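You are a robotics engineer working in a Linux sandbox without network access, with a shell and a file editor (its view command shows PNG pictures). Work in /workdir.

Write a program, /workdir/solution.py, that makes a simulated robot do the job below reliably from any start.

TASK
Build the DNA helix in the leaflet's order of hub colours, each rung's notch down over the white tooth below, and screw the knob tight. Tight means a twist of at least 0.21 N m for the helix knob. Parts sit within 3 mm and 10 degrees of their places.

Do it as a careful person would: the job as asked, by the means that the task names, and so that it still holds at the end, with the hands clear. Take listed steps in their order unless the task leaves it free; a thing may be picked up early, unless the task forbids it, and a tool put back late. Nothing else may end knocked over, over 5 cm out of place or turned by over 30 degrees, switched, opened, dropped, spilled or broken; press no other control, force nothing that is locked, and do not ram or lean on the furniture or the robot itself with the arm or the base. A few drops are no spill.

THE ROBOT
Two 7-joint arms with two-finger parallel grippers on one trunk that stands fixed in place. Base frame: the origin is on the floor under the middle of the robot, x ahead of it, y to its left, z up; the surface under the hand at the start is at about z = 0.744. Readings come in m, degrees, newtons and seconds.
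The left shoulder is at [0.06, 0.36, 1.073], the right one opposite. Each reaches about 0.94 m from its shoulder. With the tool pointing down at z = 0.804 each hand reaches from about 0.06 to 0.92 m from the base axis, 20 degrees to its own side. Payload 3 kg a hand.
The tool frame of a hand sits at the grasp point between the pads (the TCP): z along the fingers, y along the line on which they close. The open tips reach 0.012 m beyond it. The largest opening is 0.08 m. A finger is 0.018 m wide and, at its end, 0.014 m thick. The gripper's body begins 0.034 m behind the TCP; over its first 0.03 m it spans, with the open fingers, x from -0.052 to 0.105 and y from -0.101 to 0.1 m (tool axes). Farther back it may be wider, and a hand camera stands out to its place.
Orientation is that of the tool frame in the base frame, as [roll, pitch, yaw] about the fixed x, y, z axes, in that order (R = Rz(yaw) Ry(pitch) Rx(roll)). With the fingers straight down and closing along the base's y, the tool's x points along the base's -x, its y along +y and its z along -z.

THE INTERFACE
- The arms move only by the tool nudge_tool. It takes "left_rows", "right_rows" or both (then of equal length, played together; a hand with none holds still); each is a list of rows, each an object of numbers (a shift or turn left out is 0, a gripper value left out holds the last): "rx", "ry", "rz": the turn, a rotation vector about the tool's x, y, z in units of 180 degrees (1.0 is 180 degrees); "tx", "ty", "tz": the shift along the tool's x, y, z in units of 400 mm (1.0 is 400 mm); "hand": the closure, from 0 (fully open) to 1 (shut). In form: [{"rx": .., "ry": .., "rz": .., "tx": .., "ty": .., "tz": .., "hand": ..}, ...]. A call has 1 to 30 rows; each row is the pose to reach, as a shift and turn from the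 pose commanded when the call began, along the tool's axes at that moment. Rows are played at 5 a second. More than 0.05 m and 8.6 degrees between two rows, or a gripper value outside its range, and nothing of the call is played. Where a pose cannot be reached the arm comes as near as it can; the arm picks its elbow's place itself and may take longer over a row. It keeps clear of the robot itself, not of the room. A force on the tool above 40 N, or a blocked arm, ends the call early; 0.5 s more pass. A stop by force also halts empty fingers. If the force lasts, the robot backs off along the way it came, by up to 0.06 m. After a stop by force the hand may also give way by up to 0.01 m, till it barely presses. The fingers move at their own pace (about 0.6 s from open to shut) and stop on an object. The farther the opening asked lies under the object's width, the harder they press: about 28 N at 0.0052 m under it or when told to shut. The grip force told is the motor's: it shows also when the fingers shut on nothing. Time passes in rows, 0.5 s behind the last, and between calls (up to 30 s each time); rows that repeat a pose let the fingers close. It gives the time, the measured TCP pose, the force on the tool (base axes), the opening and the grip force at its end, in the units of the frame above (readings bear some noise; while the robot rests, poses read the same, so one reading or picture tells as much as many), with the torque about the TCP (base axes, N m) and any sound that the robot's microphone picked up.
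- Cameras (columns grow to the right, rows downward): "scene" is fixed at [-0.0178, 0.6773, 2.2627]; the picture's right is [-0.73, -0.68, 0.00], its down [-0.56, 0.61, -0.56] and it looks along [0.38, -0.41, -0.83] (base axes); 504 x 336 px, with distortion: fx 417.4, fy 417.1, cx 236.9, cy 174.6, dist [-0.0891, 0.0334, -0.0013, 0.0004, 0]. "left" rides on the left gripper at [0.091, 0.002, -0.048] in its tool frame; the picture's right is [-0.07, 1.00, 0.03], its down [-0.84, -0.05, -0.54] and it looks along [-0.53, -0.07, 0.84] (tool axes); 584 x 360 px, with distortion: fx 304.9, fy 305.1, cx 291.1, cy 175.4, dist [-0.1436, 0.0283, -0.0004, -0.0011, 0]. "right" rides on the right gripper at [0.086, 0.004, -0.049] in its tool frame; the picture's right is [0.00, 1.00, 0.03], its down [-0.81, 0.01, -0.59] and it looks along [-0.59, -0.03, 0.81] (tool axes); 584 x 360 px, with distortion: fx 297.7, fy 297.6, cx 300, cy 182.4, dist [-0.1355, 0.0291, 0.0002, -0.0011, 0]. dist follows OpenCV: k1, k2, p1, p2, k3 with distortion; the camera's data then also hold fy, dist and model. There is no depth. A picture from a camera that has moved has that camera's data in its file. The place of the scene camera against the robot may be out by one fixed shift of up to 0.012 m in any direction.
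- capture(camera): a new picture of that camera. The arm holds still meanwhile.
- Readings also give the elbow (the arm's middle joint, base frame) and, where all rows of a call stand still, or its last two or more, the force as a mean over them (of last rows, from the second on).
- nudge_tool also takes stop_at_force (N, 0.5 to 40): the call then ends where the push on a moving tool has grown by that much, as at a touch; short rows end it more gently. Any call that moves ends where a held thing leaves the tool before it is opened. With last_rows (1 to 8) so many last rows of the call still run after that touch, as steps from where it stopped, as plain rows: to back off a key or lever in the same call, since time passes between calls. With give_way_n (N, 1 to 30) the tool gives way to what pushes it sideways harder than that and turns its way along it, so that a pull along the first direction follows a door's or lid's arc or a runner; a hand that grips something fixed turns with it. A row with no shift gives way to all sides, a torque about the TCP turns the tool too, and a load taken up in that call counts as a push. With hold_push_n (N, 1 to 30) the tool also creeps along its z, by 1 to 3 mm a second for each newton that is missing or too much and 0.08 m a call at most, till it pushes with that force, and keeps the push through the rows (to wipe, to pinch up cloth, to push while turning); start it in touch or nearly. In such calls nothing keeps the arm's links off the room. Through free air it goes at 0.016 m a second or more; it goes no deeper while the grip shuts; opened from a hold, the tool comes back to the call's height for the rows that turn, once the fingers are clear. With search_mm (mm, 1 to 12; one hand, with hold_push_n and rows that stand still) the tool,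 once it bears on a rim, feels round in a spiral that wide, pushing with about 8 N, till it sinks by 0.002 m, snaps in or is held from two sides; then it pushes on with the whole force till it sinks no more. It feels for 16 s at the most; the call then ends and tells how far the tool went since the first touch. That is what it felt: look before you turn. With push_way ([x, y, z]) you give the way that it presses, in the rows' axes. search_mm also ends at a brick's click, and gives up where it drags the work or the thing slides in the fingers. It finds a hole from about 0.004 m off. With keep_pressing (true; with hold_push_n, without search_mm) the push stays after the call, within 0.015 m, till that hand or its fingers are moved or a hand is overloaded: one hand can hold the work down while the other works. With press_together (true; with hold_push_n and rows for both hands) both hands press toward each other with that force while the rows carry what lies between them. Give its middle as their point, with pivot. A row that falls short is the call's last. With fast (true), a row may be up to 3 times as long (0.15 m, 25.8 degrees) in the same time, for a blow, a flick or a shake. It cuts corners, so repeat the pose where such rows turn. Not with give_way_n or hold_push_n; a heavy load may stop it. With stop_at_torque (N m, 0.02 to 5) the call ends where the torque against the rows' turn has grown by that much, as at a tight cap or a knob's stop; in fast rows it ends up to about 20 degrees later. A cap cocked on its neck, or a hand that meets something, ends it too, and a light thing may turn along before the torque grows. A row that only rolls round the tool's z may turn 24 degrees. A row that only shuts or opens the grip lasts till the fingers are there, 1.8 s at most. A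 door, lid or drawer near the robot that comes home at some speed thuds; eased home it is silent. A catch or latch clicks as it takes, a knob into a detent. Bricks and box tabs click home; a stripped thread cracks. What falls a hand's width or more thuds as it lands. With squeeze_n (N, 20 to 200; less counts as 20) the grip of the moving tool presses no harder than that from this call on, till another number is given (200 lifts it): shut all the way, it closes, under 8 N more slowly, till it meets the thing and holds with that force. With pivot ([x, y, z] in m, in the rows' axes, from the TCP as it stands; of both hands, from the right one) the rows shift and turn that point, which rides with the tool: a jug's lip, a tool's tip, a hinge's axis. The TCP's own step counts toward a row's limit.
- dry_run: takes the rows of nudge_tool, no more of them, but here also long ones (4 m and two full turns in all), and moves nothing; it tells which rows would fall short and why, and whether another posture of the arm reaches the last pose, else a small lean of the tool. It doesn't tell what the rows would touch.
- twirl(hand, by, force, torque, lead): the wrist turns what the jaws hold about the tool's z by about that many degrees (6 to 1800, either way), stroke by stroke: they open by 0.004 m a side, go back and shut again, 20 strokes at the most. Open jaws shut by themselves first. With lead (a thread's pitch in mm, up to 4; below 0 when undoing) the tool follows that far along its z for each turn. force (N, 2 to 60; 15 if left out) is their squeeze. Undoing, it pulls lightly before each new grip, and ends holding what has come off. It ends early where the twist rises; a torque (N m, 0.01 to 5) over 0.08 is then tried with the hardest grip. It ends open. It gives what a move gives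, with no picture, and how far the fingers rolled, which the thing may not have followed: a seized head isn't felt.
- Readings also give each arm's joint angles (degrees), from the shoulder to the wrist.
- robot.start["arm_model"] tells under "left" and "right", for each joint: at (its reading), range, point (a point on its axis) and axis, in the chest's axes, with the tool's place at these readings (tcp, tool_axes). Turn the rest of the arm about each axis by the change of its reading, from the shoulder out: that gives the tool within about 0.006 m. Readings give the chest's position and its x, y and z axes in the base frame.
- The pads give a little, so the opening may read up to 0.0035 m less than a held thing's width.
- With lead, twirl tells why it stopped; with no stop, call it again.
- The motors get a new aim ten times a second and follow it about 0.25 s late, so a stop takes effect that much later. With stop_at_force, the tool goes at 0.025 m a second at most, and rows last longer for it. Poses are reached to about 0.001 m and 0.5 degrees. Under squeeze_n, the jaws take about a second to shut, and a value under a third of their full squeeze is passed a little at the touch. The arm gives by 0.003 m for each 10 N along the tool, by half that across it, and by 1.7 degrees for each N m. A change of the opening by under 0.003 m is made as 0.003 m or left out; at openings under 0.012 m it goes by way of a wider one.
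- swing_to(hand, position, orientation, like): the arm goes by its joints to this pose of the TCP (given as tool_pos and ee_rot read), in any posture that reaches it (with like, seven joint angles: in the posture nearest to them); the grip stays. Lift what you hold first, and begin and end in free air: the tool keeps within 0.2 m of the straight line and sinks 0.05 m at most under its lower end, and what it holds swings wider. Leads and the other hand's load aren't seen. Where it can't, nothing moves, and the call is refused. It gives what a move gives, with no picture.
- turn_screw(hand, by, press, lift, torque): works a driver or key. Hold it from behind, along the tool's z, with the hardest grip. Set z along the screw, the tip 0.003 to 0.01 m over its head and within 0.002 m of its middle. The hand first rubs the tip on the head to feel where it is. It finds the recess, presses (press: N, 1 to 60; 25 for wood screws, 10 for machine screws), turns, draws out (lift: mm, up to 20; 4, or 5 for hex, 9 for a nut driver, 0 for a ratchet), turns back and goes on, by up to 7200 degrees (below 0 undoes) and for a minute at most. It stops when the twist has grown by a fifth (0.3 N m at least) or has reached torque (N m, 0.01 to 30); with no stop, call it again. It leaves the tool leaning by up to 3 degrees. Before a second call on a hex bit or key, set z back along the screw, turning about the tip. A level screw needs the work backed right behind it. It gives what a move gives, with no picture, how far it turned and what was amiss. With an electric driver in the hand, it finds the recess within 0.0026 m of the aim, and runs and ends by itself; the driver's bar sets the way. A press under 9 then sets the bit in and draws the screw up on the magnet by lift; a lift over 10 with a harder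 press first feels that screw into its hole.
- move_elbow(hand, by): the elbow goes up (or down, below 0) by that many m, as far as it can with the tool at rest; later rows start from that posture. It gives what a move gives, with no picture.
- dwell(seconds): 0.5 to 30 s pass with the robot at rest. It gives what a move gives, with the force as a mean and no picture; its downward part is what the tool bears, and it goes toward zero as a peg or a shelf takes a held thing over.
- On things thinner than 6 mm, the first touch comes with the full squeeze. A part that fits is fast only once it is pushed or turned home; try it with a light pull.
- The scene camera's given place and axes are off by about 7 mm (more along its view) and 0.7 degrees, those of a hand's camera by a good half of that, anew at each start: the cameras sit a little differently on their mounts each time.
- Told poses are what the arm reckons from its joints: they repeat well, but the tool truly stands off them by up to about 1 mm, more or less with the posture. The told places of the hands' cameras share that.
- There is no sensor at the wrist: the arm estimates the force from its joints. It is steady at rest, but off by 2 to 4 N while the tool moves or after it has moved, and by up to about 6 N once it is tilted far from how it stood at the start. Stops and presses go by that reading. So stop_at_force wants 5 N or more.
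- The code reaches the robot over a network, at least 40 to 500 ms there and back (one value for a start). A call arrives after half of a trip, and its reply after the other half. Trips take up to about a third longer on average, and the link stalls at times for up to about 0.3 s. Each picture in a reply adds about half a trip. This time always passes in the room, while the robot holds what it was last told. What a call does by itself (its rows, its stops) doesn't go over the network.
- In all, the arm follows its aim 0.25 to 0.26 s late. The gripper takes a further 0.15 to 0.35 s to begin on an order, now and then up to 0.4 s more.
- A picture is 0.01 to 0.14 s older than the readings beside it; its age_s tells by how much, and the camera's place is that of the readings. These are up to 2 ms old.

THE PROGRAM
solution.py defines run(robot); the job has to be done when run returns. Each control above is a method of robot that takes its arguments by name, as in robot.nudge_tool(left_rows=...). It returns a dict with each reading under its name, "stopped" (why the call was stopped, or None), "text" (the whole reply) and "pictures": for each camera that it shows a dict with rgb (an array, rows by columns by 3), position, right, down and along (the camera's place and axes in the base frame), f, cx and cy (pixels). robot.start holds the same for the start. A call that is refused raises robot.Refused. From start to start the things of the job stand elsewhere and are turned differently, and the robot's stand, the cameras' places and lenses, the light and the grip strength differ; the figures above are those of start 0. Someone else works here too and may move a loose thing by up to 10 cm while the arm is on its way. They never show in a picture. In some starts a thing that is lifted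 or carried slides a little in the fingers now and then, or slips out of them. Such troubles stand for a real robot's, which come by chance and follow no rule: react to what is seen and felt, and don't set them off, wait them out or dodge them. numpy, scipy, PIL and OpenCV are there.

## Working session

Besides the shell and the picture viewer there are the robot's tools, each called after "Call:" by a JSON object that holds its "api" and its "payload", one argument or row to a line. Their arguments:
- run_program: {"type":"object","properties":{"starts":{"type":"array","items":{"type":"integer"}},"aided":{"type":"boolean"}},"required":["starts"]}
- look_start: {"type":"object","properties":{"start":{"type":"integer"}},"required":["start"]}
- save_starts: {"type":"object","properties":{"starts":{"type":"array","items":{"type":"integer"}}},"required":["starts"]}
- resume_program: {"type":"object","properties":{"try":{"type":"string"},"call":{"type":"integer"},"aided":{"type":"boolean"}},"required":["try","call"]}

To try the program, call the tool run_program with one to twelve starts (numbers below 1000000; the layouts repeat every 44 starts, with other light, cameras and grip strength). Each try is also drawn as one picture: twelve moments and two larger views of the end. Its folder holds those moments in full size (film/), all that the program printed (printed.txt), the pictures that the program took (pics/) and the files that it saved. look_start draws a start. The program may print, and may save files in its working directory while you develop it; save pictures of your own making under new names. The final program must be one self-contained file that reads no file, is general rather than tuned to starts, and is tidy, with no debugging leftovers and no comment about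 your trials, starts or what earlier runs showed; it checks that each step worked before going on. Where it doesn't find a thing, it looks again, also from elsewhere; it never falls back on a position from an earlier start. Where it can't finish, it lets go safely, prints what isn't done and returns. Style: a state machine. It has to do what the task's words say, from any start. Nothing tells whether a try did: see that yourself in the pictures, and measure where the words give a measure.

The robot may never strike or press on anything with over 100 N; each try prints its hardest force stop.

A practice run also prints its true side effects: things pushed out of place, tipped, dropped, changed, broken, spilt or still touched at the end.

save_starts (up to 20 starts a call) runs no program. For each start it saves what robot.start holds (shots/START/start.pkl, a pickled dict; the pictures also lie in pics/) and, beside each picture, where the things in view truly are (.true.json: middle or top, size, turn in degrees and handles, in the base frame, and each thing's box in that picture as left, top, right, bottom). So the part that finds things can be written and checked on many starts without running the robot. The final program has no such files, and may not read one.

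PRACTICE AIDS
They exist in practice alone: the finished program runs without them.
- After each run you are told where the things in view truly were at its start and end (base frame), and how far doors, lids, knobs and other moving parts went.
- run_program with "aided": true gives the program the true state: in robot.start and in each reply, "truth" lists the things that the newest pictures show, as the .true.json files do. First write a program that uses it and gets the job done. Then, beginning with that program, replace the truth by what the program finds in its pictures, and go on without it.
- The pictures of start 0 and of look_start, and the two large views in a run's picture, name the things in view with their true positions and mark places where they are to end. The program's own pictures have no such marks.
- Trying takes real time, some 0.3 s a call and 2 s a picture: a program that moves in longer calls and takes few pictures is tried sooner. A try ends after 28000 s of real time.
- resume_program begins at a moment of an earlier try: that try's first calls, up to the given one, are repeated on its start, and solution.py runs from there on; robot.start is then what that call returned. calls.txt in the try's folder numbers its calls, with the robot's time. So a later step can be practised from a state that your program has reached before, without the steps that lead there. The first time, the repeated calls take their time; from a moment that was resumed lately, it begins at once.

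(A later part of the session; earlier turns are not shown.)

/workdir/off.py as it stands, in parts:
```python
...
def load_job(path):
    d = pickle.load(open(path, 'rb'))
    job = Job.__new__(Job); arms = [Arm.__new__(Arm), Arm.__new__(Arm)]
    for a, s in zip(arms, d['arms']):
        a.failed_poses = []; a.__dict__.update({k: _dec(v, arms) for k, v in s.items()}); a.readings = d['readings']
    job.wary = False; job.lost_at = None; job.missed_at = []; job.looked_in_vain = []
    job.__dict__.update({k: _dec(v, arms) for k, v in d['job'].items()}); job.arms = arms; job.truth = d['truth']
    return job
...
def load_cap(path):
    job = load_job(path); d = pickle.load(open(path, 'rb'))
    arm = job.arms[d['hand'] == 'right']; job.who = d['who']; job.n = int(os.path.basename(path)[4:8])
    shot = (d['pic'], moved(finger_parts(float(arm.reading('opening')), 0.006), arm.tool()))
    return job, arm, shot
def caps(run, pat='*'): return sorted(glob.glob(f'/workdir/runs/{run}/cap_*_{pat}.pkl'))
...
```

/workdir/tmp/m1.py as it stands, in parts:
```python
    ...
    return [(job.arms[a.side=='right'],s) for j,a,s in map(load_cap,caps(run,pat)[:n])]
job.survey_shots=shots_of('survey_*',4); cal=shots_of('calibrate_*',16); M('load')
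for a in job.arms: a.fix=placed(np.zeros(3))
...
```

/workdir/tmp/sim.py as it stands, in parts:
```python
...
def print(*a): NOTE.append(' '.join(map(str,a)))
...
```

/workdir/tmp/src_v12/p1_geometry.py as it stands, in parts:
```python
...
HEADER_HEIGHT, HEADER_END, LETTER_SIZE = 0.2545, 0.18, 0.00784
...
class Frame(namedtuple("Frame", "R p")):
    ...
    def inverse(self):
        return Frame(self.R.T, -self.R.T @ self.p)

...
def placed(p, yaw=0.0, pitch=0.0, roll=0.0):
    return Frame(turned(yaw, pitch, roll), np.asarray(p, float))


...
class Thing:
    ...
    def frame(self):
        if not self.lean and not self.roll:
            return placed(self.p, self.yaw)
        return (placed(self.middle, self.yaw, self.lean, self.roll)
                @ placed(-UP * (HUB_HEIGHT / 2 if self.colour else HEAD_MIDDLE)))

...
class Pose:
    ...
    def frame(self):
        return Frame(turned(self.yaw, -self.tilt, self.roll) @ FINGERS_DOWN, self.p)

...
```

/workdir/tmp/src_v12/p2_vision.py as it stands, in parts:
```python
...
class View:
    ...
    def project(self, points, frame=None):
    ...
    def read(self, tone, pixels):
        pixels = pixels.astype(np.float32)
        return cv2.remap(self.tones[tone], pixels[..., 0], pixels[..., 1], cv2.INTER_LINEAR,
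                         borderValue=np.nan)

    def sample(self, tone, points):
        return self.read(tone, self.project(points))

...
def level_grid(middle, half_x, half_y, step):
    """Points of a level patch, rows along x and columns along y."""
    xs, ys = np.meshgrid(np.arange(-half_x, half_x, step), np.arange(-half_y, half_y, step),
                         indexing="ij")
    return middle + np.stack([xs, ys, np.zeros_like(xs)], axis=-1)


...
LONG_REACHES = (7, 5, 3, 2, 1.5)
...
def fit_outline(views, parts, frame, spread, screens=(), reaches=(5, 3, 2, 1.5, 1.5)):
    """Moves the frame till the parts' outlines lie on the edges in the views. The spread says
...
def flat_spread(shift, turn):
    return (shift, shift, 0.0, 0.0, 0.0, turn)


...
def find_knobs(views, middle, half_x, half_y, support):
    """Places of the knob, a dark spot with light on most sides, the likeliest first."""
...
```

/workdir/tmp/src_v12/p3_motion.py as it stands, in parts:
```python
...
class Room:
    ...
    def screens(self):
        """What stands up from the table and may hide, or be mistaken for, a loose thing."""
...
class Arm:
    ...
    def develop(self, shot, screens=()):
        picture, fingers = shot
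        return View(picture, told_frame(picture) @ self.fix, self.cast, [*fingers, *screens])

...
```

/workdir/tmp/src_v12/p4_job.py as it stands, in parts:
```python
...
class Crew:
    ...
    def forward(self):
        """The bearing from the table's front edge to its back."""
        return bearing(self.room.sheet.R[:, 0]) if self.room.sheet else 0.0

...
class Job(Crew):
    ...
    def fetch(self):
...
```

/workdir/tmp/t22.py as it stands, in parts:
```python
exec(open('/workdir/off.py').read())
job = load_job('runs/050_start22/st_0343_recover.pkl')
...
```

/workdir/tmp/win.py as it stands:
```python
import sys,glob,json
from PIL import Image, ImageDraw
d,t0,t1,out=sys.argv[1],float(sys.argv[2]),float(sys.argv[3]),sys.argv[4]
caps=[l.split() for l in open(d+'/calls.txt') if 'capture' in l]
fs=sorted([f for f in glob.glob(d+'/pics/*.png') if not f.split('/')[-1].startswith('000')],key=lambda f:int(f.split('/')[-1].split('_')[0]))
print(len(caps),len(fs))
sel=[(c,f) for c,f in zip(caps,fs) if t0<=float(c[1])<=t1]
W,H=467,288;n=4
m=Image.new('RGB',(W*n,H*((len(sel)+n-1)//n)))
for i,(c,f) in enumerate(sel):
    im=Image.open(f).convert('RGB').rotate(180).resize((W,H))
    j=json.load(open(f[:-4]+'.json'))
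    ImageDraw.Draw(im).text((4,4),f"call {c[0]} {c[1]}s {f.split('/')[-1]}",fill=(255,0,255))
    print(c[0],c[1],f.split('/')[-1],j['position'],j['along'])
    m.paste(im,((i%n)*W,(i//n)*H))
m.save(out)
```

```bash
cd /workdir; cat src/p2_vision.py | sed -n 1,420p
```

```text
# ---------------------------------------------------------------------------- shapes
# A part is convex. Its tone names what marks it out in a picture; without one it only hides.
Part = namedtuple("Part", "points tone")


def drum(radius, low, high, tone=None):
    ring = heading(np.arange(0.0, 360.0, 6.0)) * radius
    return Part(np.vstack([ring + UP * low, ring + UP * high]), tone)


def block(xs, ys, zs, tone=None):
    return Part(np.array(list(product(xs, ys, zs)), float), tone)


@lru_cache
def rung_parts(colour):
    """The hub, the two bars, the two caps, the hub's top face and hole, the tooth and the notch."""
    across, heights = (-BAR_HALF, BAR_HALF), (BAR_LOW, BAR_HIGH)
    tooth = drum(0.003, HUB_HEIGHT, HUB_HEIGHT + TOOTH_HEIGHT).points
    return [drum(HUB_RADIUS, 0.0, HUB_HEIGHT, colour),
            block((-BAR_END, -BAR_ROOT), across, heights, colour),
            block((BAR_ROOT, BAR_END), across, heights, PARTNER[colour]),
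            *(block((side * BAR_END, side * RUNG_HALF), (-CAP_HALF, CAP_HALF), (0.001, 0.014))
              for side in (-1, 1)),
            drum(HUB_RADIUS, HUB_HEIGHT, HUB_HEIGHT, "any"),
            drum(HOLE_RADIUS, HUB_HEIGHT, HUB_HEIGHT, "dark"),
            Part(tooth + heading(NOTCH + TWIST) * TOOTH_ORBIT, None),
            block((-0.004, 0.004), (-HUB_RADIUS, -0.012), (0.0, HUB_HEIGHT))]


BASE_PARTS = [drum(BASE_RADIUS, 0.0, BASE_HEIGHT, "black")]
ROD_PARTS = [drum(ROD_RADIUS, COLLAR_TOP, ROD_TOP, "any")]
STAND_PARTS = BASE_PARTS + ROD_PARTS + [drum(HUB_RADIUS, COLLAR_TOP, COLLAR_TOP, "any")]
KNOB_PARTS = [drum(HEAD_RADIUS, STEM_HEIGHT, KNOB_HEIGHT - 0.001, "black"),
              drum(STEM_RADIUS, 0.0, STEM_HEIGHT, "black")]
TRAY_PARTS = [block((-TRAY_HALF[0], TRAY_HALF[0]), (-TRAY_HALF[1], TRAY_HALF[1]),
                    (0.0, TRAY_RIM), "tan")]


def parts_of(thing):
    """The thing's parts in the level frame at its place."""
    if thing.colour:
        return rung_parts(thing.colour)
    rest = Thing(np.zeros(3), lean=thing.lean).frame
    return [Part(rest(part.points), part.tone) for part in KNOB_PARTS]


def finger_parts(opening, margin):
    """The two fingers in the tool's frame."""
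    inner = opening / 2 - margin
    tips = block((-0.009 - margin, 0.009 + margin), (inner, inner + 0.014 + 2 * margin),
                 (0.012 + margin,)).points
    roots = block((-0.012 - margin, 0.012 + margin), (inner, inner + 0.03 + 2 * margin),
                  (-0.04,)).points
    return [Part(np.vstack([tips, roots]) * (1, side, 1), None) for side in (-1, 1)]


def moved(parts, frame):
    """The parts as mere screens, put in this frame."""
    return [Part(frame(part.points), None) for part in parts]


# ---------------------------------------------------------------------------- pictures
def told_frame(picture):
    axes = np.array([picture["right"], picture["down"], picture["along"]], float).T
    return Frame(Rotation.from_matrix(axes).as_matrix(), np.array(picture["position"], float))


class View:
    """A picture with the place of its camera. What the screens hide reads as NaN."""

    def __init__(self, picture, frame, cast, screens=()):
        self.picture, self.frame, self.cast = picture, frame, cast
        self.focal = np.array([picture["f"], picture.get("fy", picture["f"])])
        self.centre = np.array([picture["cx"], picture["cy"]])
        self.dist = np.array(picture.get("dist", np.zeros(5)), float)
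        self.blind = np.zeros(picture["rgb"].shape[:2], np.uint8)
        for screen in screens:
            hull = cv2.convexHull(np.round(self.project(screen.points)).astype(np.int32))
            cv2.fillConvexPoly(self.blind, hull, 1)

    @property
    def rgb(self):
        return (self.picture["rgb"] / self.cast).astype(np.float32)

    def project(self, points, frame=None):
        local = (frame or self.frame).inverse()(points)
        depth = np.maximum(local[..., 2], 0.01)
        x, y = local[..., 0] / depth, local[..., 1] / depth
        k1, k2, p1, p2, k3 = self.dist
        r2 = np.minimum(x * x + y * y, 3.0)
        gain = 1 + r2 * (k1 + r2 * (k2 + r2 * k3))
        bent = np.stack([x * (gain + 2 * p1 * y) + p2 * (r2 + 2 * x * x),
                         y * (gain + 2 * p2 * x) + p1 * (r2 + 2 * y * y)], axis=-1)
        return np.clip(bent * self.focal + self.centre, -1e4, 1e4)

    @cached_property
    def tones(self):
        """For each tone a picture that rises by about 1 from the background to the thing."""
        smooth = cv2.GaussianBlur(self.rgb, (0, 0), 0.6)
        smooth[self.blind > 0] = np.nan
        total = smooth.sum(axis=2) + 15.0
        red, green, blue = np.moveaxis(smooth, 2, 0) / total
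        chroma = (red - green) / np.sqrt(2) + 1j * (red + green - 2 * blue) / np.sqrt(6)
        tones = {"dark": -2.0 * np.log(total), "vivid": np.abs(chroma) / 0.25}
        for colour, (hue, span, depth) in PAINTS.items():
            tint = chroma * np.exp(-1j * np.radians(hue)) / depth
            off_hue = np.abs(tint.imag) / np.tan(np.radians(span))
            tones[colour] = np.clip(tint.real - off_hue, 0, None)
        tan = (chroma * np.exp(-1j * np.radians(TRAY_HUE))).real
        tones["tan"] = np.clip(tan, 0.0, 0.07) / 0.05
        tones["black"] = tones["dark"] - 0.4 * tones["tan"]
        tones["any"] = np.dstack([tones["dark"], 4 * chroma.real, 4 * chroma.imag])
        return {name: layer.astype(np.float32) for name, layer in tones.items()}

    def read(self, tone, pixels):
        pixels = pixels.astype(np.float32)
        return cv2.remap(self.tones[tone], pixels[..., 0], pixels[..., 1], cv2.INTER_LINEAR,
                         borderValue=np.nan)

    def sample(self, tone, points):
        return self.read(tone, self.project(points))

    def paint(self, colour, points):
        """From 0 to 1, how surely each point shows in this colour."""
        return np.clip((self.sample(colour, points) - 0.4) / 0.2, 0.0, 1.0)


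def level_grid(middle, half_x, half_y, step):
    """Points of a level patch, rows along x and columns along y."""
    xs, ys = np.meshgrid(np.arange(-half_x, half_x, step), np.arange(-half_y, half_y, step),
                         indexing="ij")
    return middle + np.stack([xs, ys, np.zeros_like(xs)], axis=-1)


def colour_cast(views, grid):
    """The tint of the grey table, which is the least warm of the large things in this patch."""
    rgb = np.array([cv2.remap(cv2.blur(view.rgb, (7, 7)), view.project(grid).astype(np.float32),
                              None, cv2.INTER_NEAREST) for view in views])
    rgb = rgb[np.isfinite([view.sample("dark", grid) for view in views]) & (rgb.min(axis=3) > 30)]
    tints = rgb / rgb.mean(axis=1, keepdims=True)
    by_warmth = tints[np.argsort(tints[:, 0] - tints[:, 2])]
    cast = np.median(by_warmth[len(tints) // 5:len(tints) * 3 // 10], axis=0)
    for _ in range(5):
        cast = tints[np.linalg.norm(tints - cast, axis=1) < 0.06].mean(axis=0)
    return cast


def mean_seen(layers, least=1):
    """The mean of the layers without what is hidden, made up with zeros to this many."""
    return np.nansum(layers, axis=0) / np.maximum(np.isfinite(layers).sum(axis=0), least)


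def peaks(score, floor, apart):
    """Indices of the local maxima above the floor, best first."""
    crest = cv2.dilate(score, np.ones((apart, apart), np.uint8))
    found = np.argwhere((score >= crest) & (score > floor))
    return sorted(map(tuple, found), key=lambda index: -score[index])


# ---------------------------------------------------------------------------- outline fitting
SWELL = 0.6
LONG_REACHES = (7, 5, 3, 2, 1.5)
Fit = namedtuple("Fit", "frame support seen")


def outline(view, frame, parts, screens):
    """Yields tone, points (in the thing's frame) and outward picture normals along the parts'
    outlines, without the stretches that lie behind another part, merge with one of the same
    tone, or meet a screen. A flat part is a marking on top, which hides nothing."""
    solids = [frame(part.points) for part in parts] + [screen.points for screen in screens]
    tones = [part.tone for part in parts] + [None] * len(screens)
    marking = [np.ptp(part.points[:, 2]) == 0 for part in parts] + [False] * len(screens)
    depths = [np.linalg.norm(points.mean(axis=0) - view.frame.p) for points in solids[:len(parts)]]
    depths += [0.0] * len(screens)
    flats = [view.project(points) for points in solids]
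    rings = [cv2.convexHull(flat.astype(np.float32), returnPoints=False)[:, 0] for flat in flats]
    walls = []
    for flat, ring in zip(flats, rings):
        sides = np.roll(flat[ring], -1, axis=0) - flat[ring]
        lengths = np.linalg.norm(sides, axis=1) + 1e-9
        walls.append((flat[ring], sides[:, ::-1] * (1, -1) / lengths[:, None], lengths))
    for index, part in enumerate(parts):
        if part.tone is None:
            continue
        _, normals, lengths = walls[index]
        ends = np.cumsum(lengths)
        marks = np.linspace(0.0, ends[-1], int(np.clip(ends[-1] / 2, 8, 400)), endpoint=False)
        side = np.searchsorted(ends, marks, side="right")
        corners = part.points[rings[index]]
        left = ((ends[side] - marks) / lengths[side])[:, None]
        points = corners[side] * left + np.roll(corners, -1, axis=0)[side] * (1 - left)
        pixels = view.project(frame(points))
        depth = np.linalg.norm(frame(points) - view.frame.p, axis=1)
        free = np.ones(len(points), bool)
        for other, (starts, outward, _) in enumerate(walls):
            if other == index or marking[other] or marking[index] and tones[other]:
                continue
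            outside = np.max(pixels @ outward.T - np.sum(starts * outward, axis=1), axis=1)
            if tones[other] == part.tone or marking[index] or other >= len(parts):
                free &= outside > 1.0
            else:
                free &= (outside > -2.0) | (depth < depths[other])
        if free.any():
            yield part.tone, points[free], normals[side][free]


def edges(view, tone, pixels, normals, reach):
    """Where the tone falls off along each normal: the offset in pixels, whether there is such
    an edge, and whether the place shows in the picture at all."""
    steps = np.arange(-reach - 1.5, reach + 1.6, 0.5)
    profile = view.read(tone, pixels[:, None] + steps[:, None] * normals[:, None])
    fall = profile[:, :-4] - profile[:, 4:]
    if tone == "any":
        fall = np.linalg.norm(fall, axis=2)
    visible = np.isfinite(fall).all(axis=1)
    fall = np.nan_to_num(fall)
    steps = steps[2:-2]
    crest = (fall[:, 1:-1] >= fall[:, :-2]) & (fall[:, 1:-1] > fall[:, 2:])
    merit = crest * fall[:, 1:-1] * np.exp(-0.5 * (steps[1:-1] / reach) ** 2)
    best = np.argmax(merit, axis=1)
    before, peak, after = (fall[np.arange(len(fall)), best + shift] for shift in range(3))
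    bend = np.maximum(2 * peak - before - after, 1e-6)
    offset = steps[best + 1] + 0.25 * np.clip((after - before) / bend, -1, 1)
    return offset, visible & (merit.max(axis=1) > 0.12), visible


def nudged(frame, change):
    """The frame after a small shift (m) and turn (degrees) along its own x, y, z."""
    return frame @ placed(change[:3], change[5], change[4], change[3])


def fit_outline(views, parts, frame, spread, screens=(), reaches=(5, 3, 2, 1.5, 1.5)):
    """Moves the frame till the parts' outlines lie on the edges in the views. The spread says
    how far it may be off along and about its x, y and z. Blur makes a thing look a little larger
    or smaller all round, which is fitted too. Support is the share of the outline in view that
    found its edge."""
    spread = np.append(spread, SWELL)
    change = np.zeros(7)
    support = seen = 0
    for reach in reaches:
        now = nudged(frame, change * spread)
        probes = [nudged(frame, (change + 0.01 * axis) * spread) for axis in np.eye(6, 7)]
        slopes, offsets, seen = [np.zeros((0, 7))], [np.zeros(0)], 0
        for view in views:
            for tone, points, normals in outline(view, now, parts, screens):
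                pixels = view.project(now(points))
                offset, found, visible = edges(view, tone, pixels + normals * SWELL * change[6],
                                               normals, reach)
                slope = [np.sum((view.project(probe(points)) - pixels) * normals, axis=1) / 0.01
                         for probe in probes] + [np.full(len(points), SWELL)]
                slopes.append(np.transpose(slope)[found])
                offsets.append(offset[found])
                seen += int(visible.sum())
        slopes, offsets = np.vstack(slopes), np.concatenate(offsets)
        step = np.zeros(7)
        for width in (reach, reach / 2, reach / 3, reach / 3):
            weights = 0.5 / (1 + ((offsets - slopes @ step) / width) ** 2) ** 2
            weighted = slopes.T * weights
            step = np.linalg.solve(weighted @ slopes + np.eye(7), weighted @ offsets - change)
        change += step
        support = np.sum(np.abs(offsets - slopes @ step) < 1.0) / max(seen, 1)
    return Fit(nudged(frame, change * spread), support, seen)


def fit_thing(views, parts, frame, spread, screens=()):
    """The bars pin a rung down except along their length, so several places are tried."""
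    fits = [fit_outline(views, parts, frame @ placed((slide, 0.0, 0.0)), spread, screens)
            for slide in (0.0, 0.005, -0.005)]
    return max(fits, key=lambda fit: fit.support)


def flat_spread(shift, turn):
    return (shift, shift, 0.0, 0.0, 0.0, turn)


def upright(frame, colour=""):
    return Thing(frame.p, bearing(frame.R[:, 0]), colour)


# ---------------------------------------------------------------------------- finding things
YAWS = np.arange(0.0, 360.0, 4.0)


def bar_match(views, hub, colour):
    """For each of the YAWS, from 0 to 1, how well a rung's two bars show around this point."""
    spokes = heading(YAWS)[:, None] * np.linspace(0.021, 0.044, 8)[:, None]
    own, other = (
        mean_seen(np.hstack([view.paint(tone, hub + side * spokes) for view in views]).T, 8)
        for tone, side in ((colour, -1), (PARTNER[colour], 1)))
    return gaussian_filter1d(np.sqrt(own * other), 1.5, mode="wrap")


def find_rungs(view, middle, half_x, half_y, ground, support=0.5):
    """The rungs within this patch, taken to lie flat; ground(p) is the floor's point under p."""
    grid = level_grid(middle + UP * BAR_HIGH, half_x, half_y, 0.002)
    disc = cv2.getStructuringElement(cv2.MORPH_ELLIPSE, (15, 15)).astype(np.float32)
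    hints = []
    for colour in PAINTS:
        filled = cv2.filter2D(np.nan_to_num(view.paint(colour, grid)), -1, disc / disc.sum())
        for index in peaks(cv2.GaussianBlur(filled, (0, 0), 1.0), 0.55, 9):
            bars = bar_match([view], grid[index], colour)
            if bars.max() > 0.35:
                hints.append((bars.max() + filled[index], colour,
                              placed(ground(grid[index]), YAWS[np.argmax(bars)])))
    rungs = []
    for _, colour, frame in sorted(hints, key=lambda hint: -hint[0]):
        fit = fit_thing([view], rung_parts(colour), frame @ placed((0.003, 0.0, 0.0)),
                        flat_spread(0.005, 8.0))
        rung = upright(fit.frame, colour)
        if fit.support > support and not any(map(rung.is_like, rungs)):
            rungs.append(rung)
    return rungs


def lettering(views, rung):
    """Above zero if the views show white letters on the side taken for the rung's top, and
    none on the other side."""
    frame, evidence = rung.frame, 0.0
    for view in views:
        facing = unit(view.frame.p - frame.p) @ frame.R[:, 2]
        marks = []
        for side, tone in ((-1, rung.colour), (1, PARTNER[rung.colour])):
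            middle = np.array([side * 0.033, 0.0005, BAR_HIGH if facing > 0 else BAR_LOW])
            face = frame(level_grid(middle, 0.0115, 0.003, 0.001))
            paint = np.mean(view.sample(tone, face) + view.sample("dark", face), axis=1)
            if tone != "yellow" and np.isfinite(paint).all():
                marks.append(min(paint[:5].max(), paint[-5:].max()) - paint[6:-6].min())
        evidence += (facing - np.clip(facing, -0.3, 0.3)) * (max(marks, default=0.6) - 0.6)
    return evidence


def rung_as_it_lies(views, hint):
    """(support, rung) at about the hint's place, however it leans or has rolled."""
    middles = np.array([level_grid(hint.middle + UP * rise, 0.018, 0.018, 0.003)
                        for rise in np.arange(0.0, 0.025, 0.004)]).reshape(-1, 1, 3)
    spine, best = np.linspace(0.017, 0.047, 8)[:, None], (-1.0,)
    stretches = ((hint.colour, -spine), (hint.colour, spine - 0.032), (PARTNER[hint.colour], spine))
    for yaw, lean in product(hint.yaw + np.arange(-12, 13, 4), np.arange(-25, 26, 5)):
        along = turned(yaw, lean)[:, 0]
        score = mean_seen([np.minimum(view.sample(tone, middles + along * stretch), 0.9).T
                           for view in views for tone, stretch in stretches]).mean(axis=0)
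        best = max(best, (score.max(), yaw, lean, np.argmax(score)))
    _, yaw, lean, index = best
    parts = [Part(part.points - UP * HUB_HEIGHT / 2, part.tone)
             for part in rung_parts(hint.colour)[:-2]]
    spread = (0.003, 0.003, 0.003, 15.0, 4.0, 4.0)
    fits = [fit_outline(views, parts, placed(middles[index, 0], yaw, lean, roll), spread,
                        reaches=LONG_REACHES) for roll in range(-80, 81, 20)]
    fit = fit_outline(views, parts, max(fits, key=lambda fit: fit.support).frame, spread)
    yaw, lean, roll = Rotation.from_matrix(fit.frame.R).as_euler("ZYX", degrees=True)
    rung = Thing(hint.p, yaw, hint.colour, lean, roll).around(fit.frame.p)
    return fit.support, replace(rung, roll=wrap(roll + 180.0 * (lettering(views, rung) < 0)))


def fit_threaded(views, rung, foot):
    """The fit of a rung on the rod, which may be down at its place or up on the tooth."""
    rod = moved([drum(ROD_RADIUS, rung.p[2] - foot[2] + HUB_HEIGHT, ROD_TOP)], placed(foot))
    fits = [fit_outline(views, parts_of(rung), placed(rung.p + UP * lift, rung.yaw),
                        (0.0004, 0.0004, 0.003, 1.5, 1.5, 3.0), rod) for lift in (0.0, 0.0035)]
    return max(fits, key=lambda fit: fit.support)


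def find_threaded(views, goal, foot):
    """The rung of the goal's colour that is on the rod at about its height, however turned."""
    bars = bar_match(views, goal.p + UP * BAR_HIGH, goal.colour)
    top = goal.p + UP * HUB_HEIGHT + 0.011 * heading(YAWS)[None]
    hub = mean_seen(np.ravel([view.paint(goal.colour, top) for view in views]))
    fit = fit_threaded(views, replace(goal, yaw=YAWS[np.argmax(bars)]), foot)
    if bars.max() > 0.45 and hub > 0.5 and fit.support > 0.3:
        return upright(fit.frame, goal.colour)
    return None


def best_fitting(views, parts, hints, support):
    """Of the hints (score, place), the places where this round thing fits, the best first."""
    fits = [(score, fit_outline(views, parts, placed(place), flat_spread(0.005, 0.0),
                                reaches=LONG_REACHES)) for score, place in hints[:15]]
    fits.sort(key=lambda item: -item[0] * item[1].support ** 2)
    return [fit.frame.p for _, fit in fits if fit.support > support]


def find_stands(views, middle, half_x, half_y, stack):
    """Places of the stand, the likeliest first. It is known by the near half of its dark rim,
    which the stack (parts in the stand's frame) does not hide."""
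    grid = level_grid(middle, half_x, half_y, 0.004)
    rims = []
    for view, way in product(views, heading(np.arange(0.0, 360.0, 15.0))):
        inside, outside = (grid + UP * 0.6 * BASE_HEIGHT + way * (BASE_RADIUS + more)
                           for more in (-0.003, 0.011))
        rim = np.tanh(view.sample("black", inside) - view.sample("black", outside))
        rim -= view.sample("vivid", inside) > 0.5
        rims.append(np.where((view.frame.p - inside) @ way > -0.03, rim, np.nan))
    score = cv2.GaussianBlur(mean_seen(rims, 16), (0, 0), 0.8)
    hints = [(score[index], grid[index]) for index in peaks(score, 0.4, 15)]
    return best_fitting(views, BASE_PARTS + stack, hints, 0.15)


def find_knobs(views, middle, half_x, half_y, support):
    """Places of the knob, a dark spot with light on most sides, the likeliest first."""
    grid, lift = level_grid(middle, half_x, half_y, 0.003), UP * 0.7 * KNOB_HEIGHT
    disc = cv2.getStructuringElement(cv2.MORPH_ELLIPSE, (9, 9))
    scores = []
    for view in views:
        black = view.sample("black", grid + lift) - 3.0 * (view.sample("vivid", grid + lift) > 0.5)
        seen, total = (cv2.filter2D(np.float32(layer), -1, disc / disc.sum())
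                       for layer in (np.isfinite(black), np.nan_to_num(black)))
        around = [view.sample("black", grid + lift + way * (KNOB_RADIUS + 0.01))
                  for way in heading(np.arange(0.0, 360.0, 30.0))]
        contrast = total / np.where(seen > 0.6, seen, np.nan) - around
        scores.append(np.sort(contrast, axis=0)[2:7].mean(axis=0))
    score = cv2.GaussianBlur(mean_seen(scores), (0, 0), 1.0)
    hints = [(score[index], grid[index]) for index in peaks(score, 0.4, 9)]
    return best_fitting(views, KNOB_PARTS, hints, support)


def knob_as_it_lies(views, place):
    """(support, knob) at about this place: upright, on its head, on its rim or on its side."""
```

```bash
cd /workdir; python3 tmp/win.py runs/050_start34 1515 1566 tmp/w.png; sed -n 420,470p src/p2_vision.py
```

```text
343 343
984 1526.6 1045_left.png [0.4947, 0.1706, 1.1834] [0.2155, 0.0571, -0.9748]
987 1528.8 1048_left.png [0.5576, 0.1713, 1.1644] [0.4589, 0.0587, -0.8865]
990 1531.8 1052_right.png [0.49, -0.3048, 1.1811] [0.2646, -0.0126, -0.9643]
993 1534.2 1055_right.png [0.5538, -0.3058, 1.1609] [0.5062, -0.0097, -0.8624]
996 1539.0 1058_left.png [0.42, 0.0581, 1.1833] [0.173, 0.1417, -0.9747]
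999 1541.2 1061_left.png [0.4848, 0.0505, 1.1639] [0.394, 0.2447, -0.886]
1002 1543.8 1064_right.png [0.4147, -0.1903, 1.1812] [0.2344, -0.1177, -0.965]
1006 1549.0 1068_right.png [0.48, -0.1829, 1.1611] [0.4522, -0.2235, -0.8634]
1009 1557.2 1071_left.png [0.5588, 0.1586, 1.1828] [0.2258, -0.0207, -0.9739]
1012 1559.5 1074_left.png [0.6229, 0.1643, 1.1644] [0.449, -0.1062, -0.8872]
1015 1562.5 1077_right.png [0.5568, -0.2937, 1.182] [0.2477, 0.0793, -0.9656]
1018 1564.7 1080_right.png [0.6208, -0.2996, 1.161] [0.4795, 0.1602, -0.8628]
    """(support, knob) at about this place: upright, on its head, on its rim or on its side."""
    options = []
    for lean, yaw in ((0.0, 0.0), (180.0, 0.0), *product((FALLEN_LEAN, 90.0), range(0, 360, 40))):
        fit = fit_outline(views, parts_of(Thing(place, lean=lean)), placed(place, yaw),
                          flat_spread(0.005, 15.0), reaches=LONG_REACHES)
        options.append((fit.support + 0.08 * (lean == 0), replace(upright(fit.frame), lean=lean)))
    return max(options, key=lambda option: option[0])


def find_trays(views, middle, half_x, half_y):
    """The trays on the table at the middle's height."""
    step = 0.004
    length, width = (2 * half / step for half in TRAY_HALF)
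    hints = []
    for yaw in np.arange(0.0, 180.0, 4.0):
        reach = np.hypot(half_x, half_y)
        grid = placed(middle + UP * TRAY_RIM, yaw)(level_grid(np.zeros(3), reach, reach, step))
        tan = mean_seen(np.sign([view.sample("tan", grid) - 0.45 for view in views]))
        inner, edge, outer = (cv2.boxFilter(tan, -1, (round(width + grow), round(length + grow)),
                                            normalize=False) for grow in (-8, 0, 8))
        score = (2 * edge - inner - outer) / (16 * (length + width))
        hints += [(score[index], placed(grid[index] - UP * TRAY_RIM, yaw))
                  for index in peaks(score, 0.45, 25)]
    trays = []
    for _, frame in sorted(hints, key=lambda hint: -hint[0]):
        if len(trays) < 2 and all(gap(tray.p, frame.p) > 0.2 for tray in trays):
            trays.append(upright(fit_outline(views, TRAY_PARTS, frame,
                                             flat_spread(0.01, 3.0)).frame))
    return trays


def find_tooth(views, foot):
    """The yaw of the bare stand, from the white tooth on its collar; None if none stands out.
    All views find it together; then those in which the rod does not hide it tell its middle."""
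    yaws = np.arange(0.0, 360.0)
    orbits = np.linspace(TOOTH_ORBIT, HUB_RADIUS, 5)[:, None, None]
    lights, hidden = [], []
    for view in views:
        frame = fit_outline([view], STAND_PARTS, placed(foot), (0.002, 0.002, 0.001, 0, 0, 0)).frame
        ring = frame(heading(yaws + NOTCH) * orbits + UP * (COLLAR_TOP + 0.45 * TOOTH_HEIGHT))
        lights.append(-view.sample("dark", ring).mean(axis=0) / 2)
        hidden.append(np.abs(wrap(yaws + NOTCH - bearing(frame.p - view.frame.p))) < 30.0)
    smooth = np.where(hidden, np.nan, gaussian_filter1d(lights, 5.0, mode="wrap"))
    beside = np.fmax(np.roll(smooth, 30, axis=1), np.roll(smooth, -30, axis=1))
    score = gaussian_filter1d(mean_seen(smooth - beside, 2), 3.0, mode="wrap")
    best = np.argmax(score)
    aside = wrap(yaws - yaws[best])
    if score[best] <= max(0.06, 2.0 * score[np.abs(aside) > 30].max()):
        return None
    lights = np.array(lights)[np.isfinite(smooth[:, best])]
    shine = np.nan_to_num(lights - np.nanmedian(lights, axis=1)[:, None]) * (np.abs(aside) < 25)
```

View /workdir/tmp/w.png

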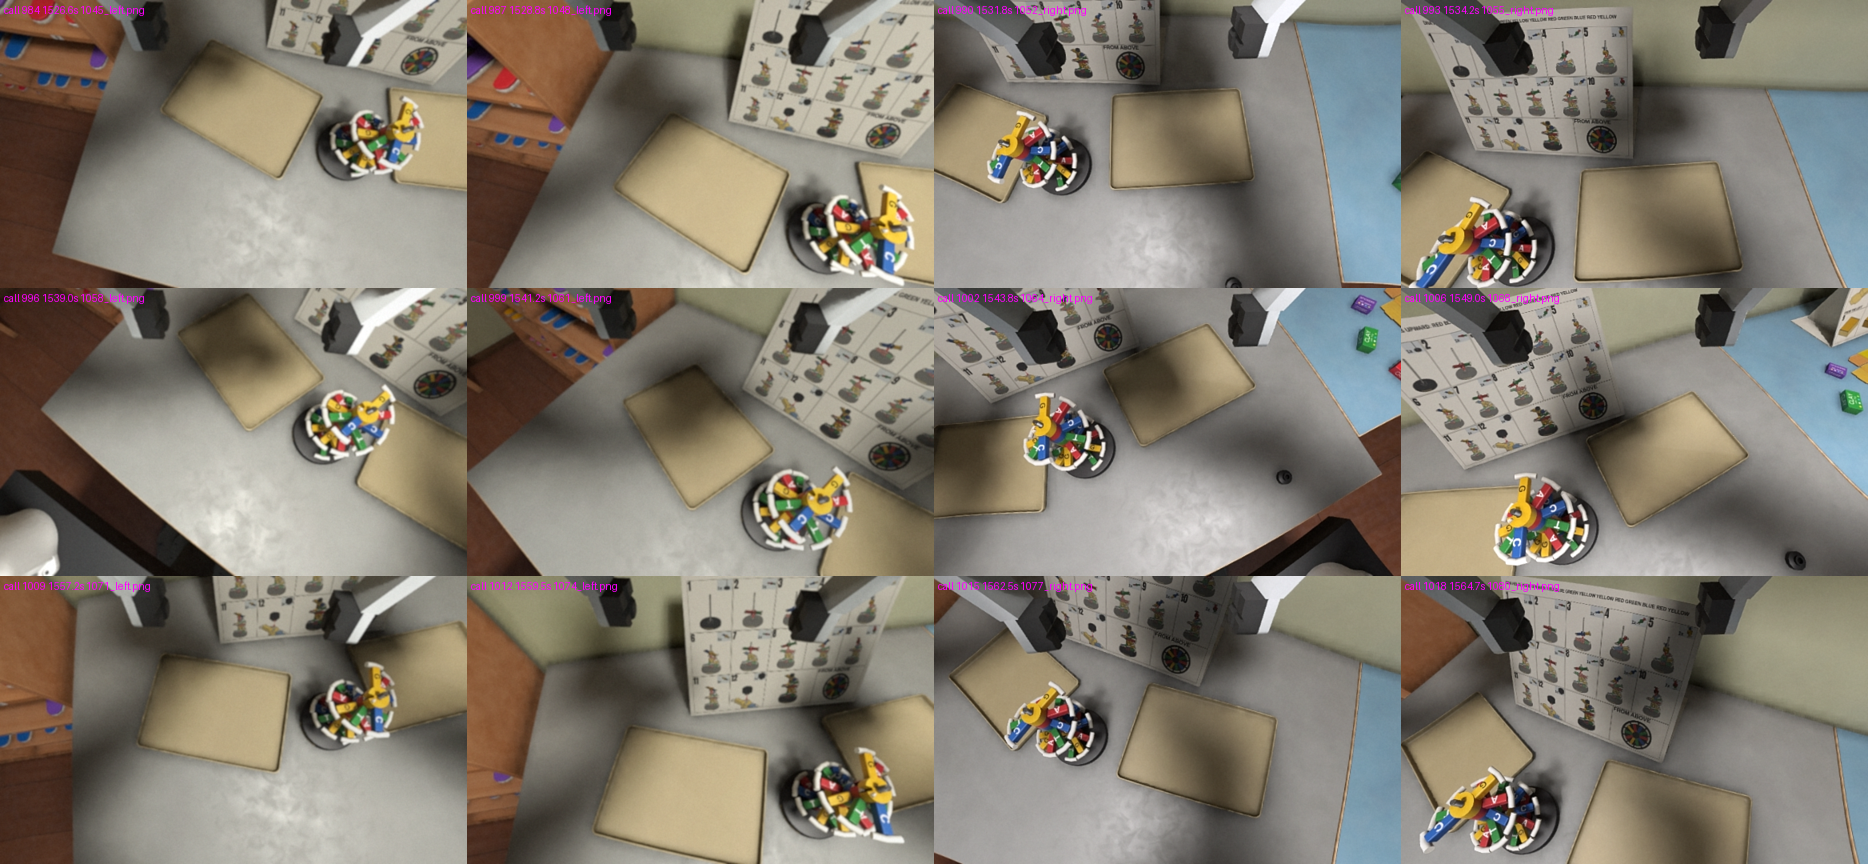

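```bash
cd /workdir; cat > tmp/t34.py <<'E'
exec(open('/workdir/off.py').read())
import sys,time
def bf(views, parts, hints, support):
    fits = [(score, fit_outline(views, parts, placed(place), flat_spread(0.005, 0.0), reaches=LONG_REACHES)) for score, place in hints[:15]]
    fits.sort(key=lambda item: -item[0] * item[1].support ** 2)
    for s,f in fits: print('    ', f.frame.p.round(3), 'score %.2f sup %.2f seen %d'%(s,f.support,f.seen), 'sheet', job.room.sheet.inverse()(f.frame.p).round(2))
    return [fit.frame.p for _, fit in fits if fit.support > support]
best_fitting = bf
cs=[c for c in caps('050_start34','survey_*') if 980<int(os.path.basename(c)[4:8])<=1018]
for n in (4,8,12):
    views=[]
    for c in cs[:n]:
        job,arm,shot=load_cap(c); views.append(arm.develop(shot, job.room.screens()))
    print(n, job.room.sheet.p, job.forward())
    t=time.time()
    find_knobs(views, np.array([0.57,-0.08,job.room.table+0.002]),0.41,0.66,0.4)
    print(time.time()-t)
E
python3 tmp/t34.py
cat > tmp/ortho.py <<'E'
exec(open('/workdir/off.py').read())
import sys
ims=[]
for run in sys.argv[1:]:
    cs=caps(run,'survey_*')[4:]+caps(run,'calibrate_*')
    jl=load_job(sorted(glob.glob(f'runs/{run}/st_*fetch.pkl'))[0])
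    sheet=jl.room.sheet
    g=sheet(level_grid(np.array([-0.45,0,-HEADER_HEIGHT]),0.55,0.85,0.004))[::-1,::-1]
    acc=[]
    for c in cs[:40]:
        job,arm,shot=load_cap(c); v=arm.develop(shot)
        px=v.project(g).astype(np.float32)
        im=cv2.remap(v.rgb,px,None,cv2.INTER_LINEAR); im[~np.isfinite(v.sample('dark',g))]=np.nan
        acc.append(im)
    im=np.nan_to_num(np.nanmedian(acc,axis=0)).clip(0,255).astype('uint8').copy()
    for k in range(0,im.shape[0],25): im[k,::5]=(255,0,255)
    im[::3,im.shape[1]//2]=(255,0,255)
    cv2.putText(im,f"{run} {sheet.p[:2].round(2)} {jl.forward():.0f}",(4,270),0,0.4,(0,255,0))
    ims.append(im)
while len(ims)%4: ims.append(0*ims[0])
Image.fromarray(np.vstack([np.hstack(ims[i:i+4]) for i in range(0,len(ims),4)])).save('tmp/ortho.png')
E
python3 -W ignore tmp/ortho.py $(cd runs; ls -d 050_*)
```

```text
4 [ 0.9413 -0.1105  0.9884] -8.0
     [ 0.322 -0.412  0.736] score 1.38 sup 0.94 seen 18 sheet [-0.57 -0.38 -0.25]
     [ 0.622 -0.017  0.736] score 1.99 sup 0.54 seen 37 sheet [-0.33  0.05 -0.25]
     [ 0.623 -0.111  0.736] score 1.76 sup 0.46 seen 24 sheet [-0.32 -0.05 -0.25]
     [0.917 0.112 0.736] score 1.00 sup 0.59 seen 22 sheet [-0.06  0.22 -0.25]
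     [0.895 0.112 0.736] score 0.91 sup 0.55 seen 22 sheet [-0.08  0.21 -0.25]
     [ 0.77  -0.264  0.736] score 0.82 sup 0.42 seen 59 sheet [-0.15 -0.18 -0.25]
     [ 0.663 -0.075  0.736] score 1.03 sup 0.38 seen 64 sheet [-0.28 -0.   -0.25]
     [ 0.971 -0.323  0.736] score 0.43 sup 0.38 seen 21 sheet [ 0.06 -0.21 -0.25]
     [ 0.511 -0.446  0.736] score 0.46 sup 0.21 seen 53 sheet [-0.38 -0.39 -0.25]
0.486173152923584
8 [ 0.9413 -0.1105  0.9884] -8.0
     [ 0.321 -0.409  0.736] score 1.83 sup 0.89 seen 85 sheet [-0.57 -0.38 -0.25]
     [ 0.62  -0.017  0.736] score 1.92 sup 0.62 seen 64 sheet [-0.33  0.05 -0.25]
     [ 0.623 -0.11   0.736] score 1.66 sup 0.55 seen 29 sheet [-0.32 -0.04 -0.25]
     [0.895 0.111 0.736] score 0.90 sup 0.57 seen 23 sheet [-0.08  0.21 -0.25]
     [0.917 0.112 0.736] score 1.00 sup 0.48 seen 23 sheet [-0.06  0.22 -0.25]
     [ 0.24  -0.01   0.736] score 2.84 sup 0.24 seen 21 sheet [-0.71  0.   -0.25]
     [ 0.184 -0.28   0.736] score 1.44 sup 0.32 seen 22 sheet [-0.73 -0.27 -0.25]
     [ 0.663 -0.075  0.736] score 1.03 sup 0.38 seen 64 sheet [-0.28 -0.   -0.25]
     [ 0.77  -0.268  0.736] score 0.87 sup 0.40 seen 113 sheet [-0.15 -0.18 -0.25]
     [ 0.185 -0.442  0.736] score 0.59 sup 0.47 seen 32 sheet [-0.7  -0.43 -0.25]
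     [ 0.182 -0.352  0.736] score 0.81 sup 0.39 seen 33 sheet [-0.72 -0.34 -0.25]
     [0.181 0.428 0.736] score 0.63 sup 0.43 seen 28 sheet [-0.83  0.43 -0.25]
     [0.181 0.089 0.736] score 0.75 sup 0.38 seen 24 sheet [-0.78  0.09 -0.25]
     [ 0.224 -0.196  0.736] score 2.52 sup 0.20 seen 15 sheet [-0.7  -0.18 -0.25]
     [0.181 0.336 0.736] score 0.76 sup 0.32 seen 31 sheet [-0.82  0.34 -0.25]
1.130091905593872
12 [ 0.9413 -0.1105  0.9884] -8.0
     [ 0.321 -0.409  0.736] score 1.83 sup 0.89 seen 85 sheet [-0.57 -0.38 -0.25]
     [ 0.625 -0.02   0.736] score 2.07 sup 0.53 seen 97 sheet [-0.33  0.05 -0.25]
     [ 0.624 -0.11   0.736] score 1.88 sup 0.48 seen 56 sheet [-0.31 -0.04 -0.25]
     [0.921 0.113 0.736] score 0.87 sup 0.43 seen 51 sheet [-0.05  0.22 -0.25]
     [ 0.24  -0.01   0.736] score 2.84 sup 0.24 seen 21 sheet [-0.71  0.   -0.25]
     [ 0.657 -0.074  0.736] score 1.06 sup 0.37 seen 115 sheet [-0.29 -0.   -0.25]
     [ 0.184 -0.28   0.736] score 1.44 sup 0.32 seen 22 sheet [-0.73 -0.27 -0.25]
     [ 0.769 -0.268  0.736] score 0.81 sup 0.40 seen 161 sheet [-0.15 -0.18 -0.25]
     [ 0.185 -0.442  0.736] score 0.59 sup 0.47 seen 32 sheet [-0.7  -0.43 -0.25]
     [ 0.182 -0.352  0.736] score 0.81 sup 0.39 seen 33 sheet [-0.72 -0.34 -0.25]
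     [0.181 0.428 0.736] score 0.63 sup 0.43 seen 28 sheet [-0.83  0.43 -0.25]
     [0.181 0.089 0.736] score 0.75 sup 0.38 seen 24 sheet [-0.78  0.09 -0.25]
     [ 0.224 -0.196  0.736] score 2.52 sup 0.20 seen 15 sheet [-0.7  -0.18 -0.25]
     [0.183 0.192 0.736] score 0.53 sup 0.41 seen 32 sheet [-0.79  0.19 -0.25]
     [0.181 0.336 0.736] score 0.76 sup 0.32 seen 31 sheet [-0.82  0.34 -0.25]
1.7512459754943848
```

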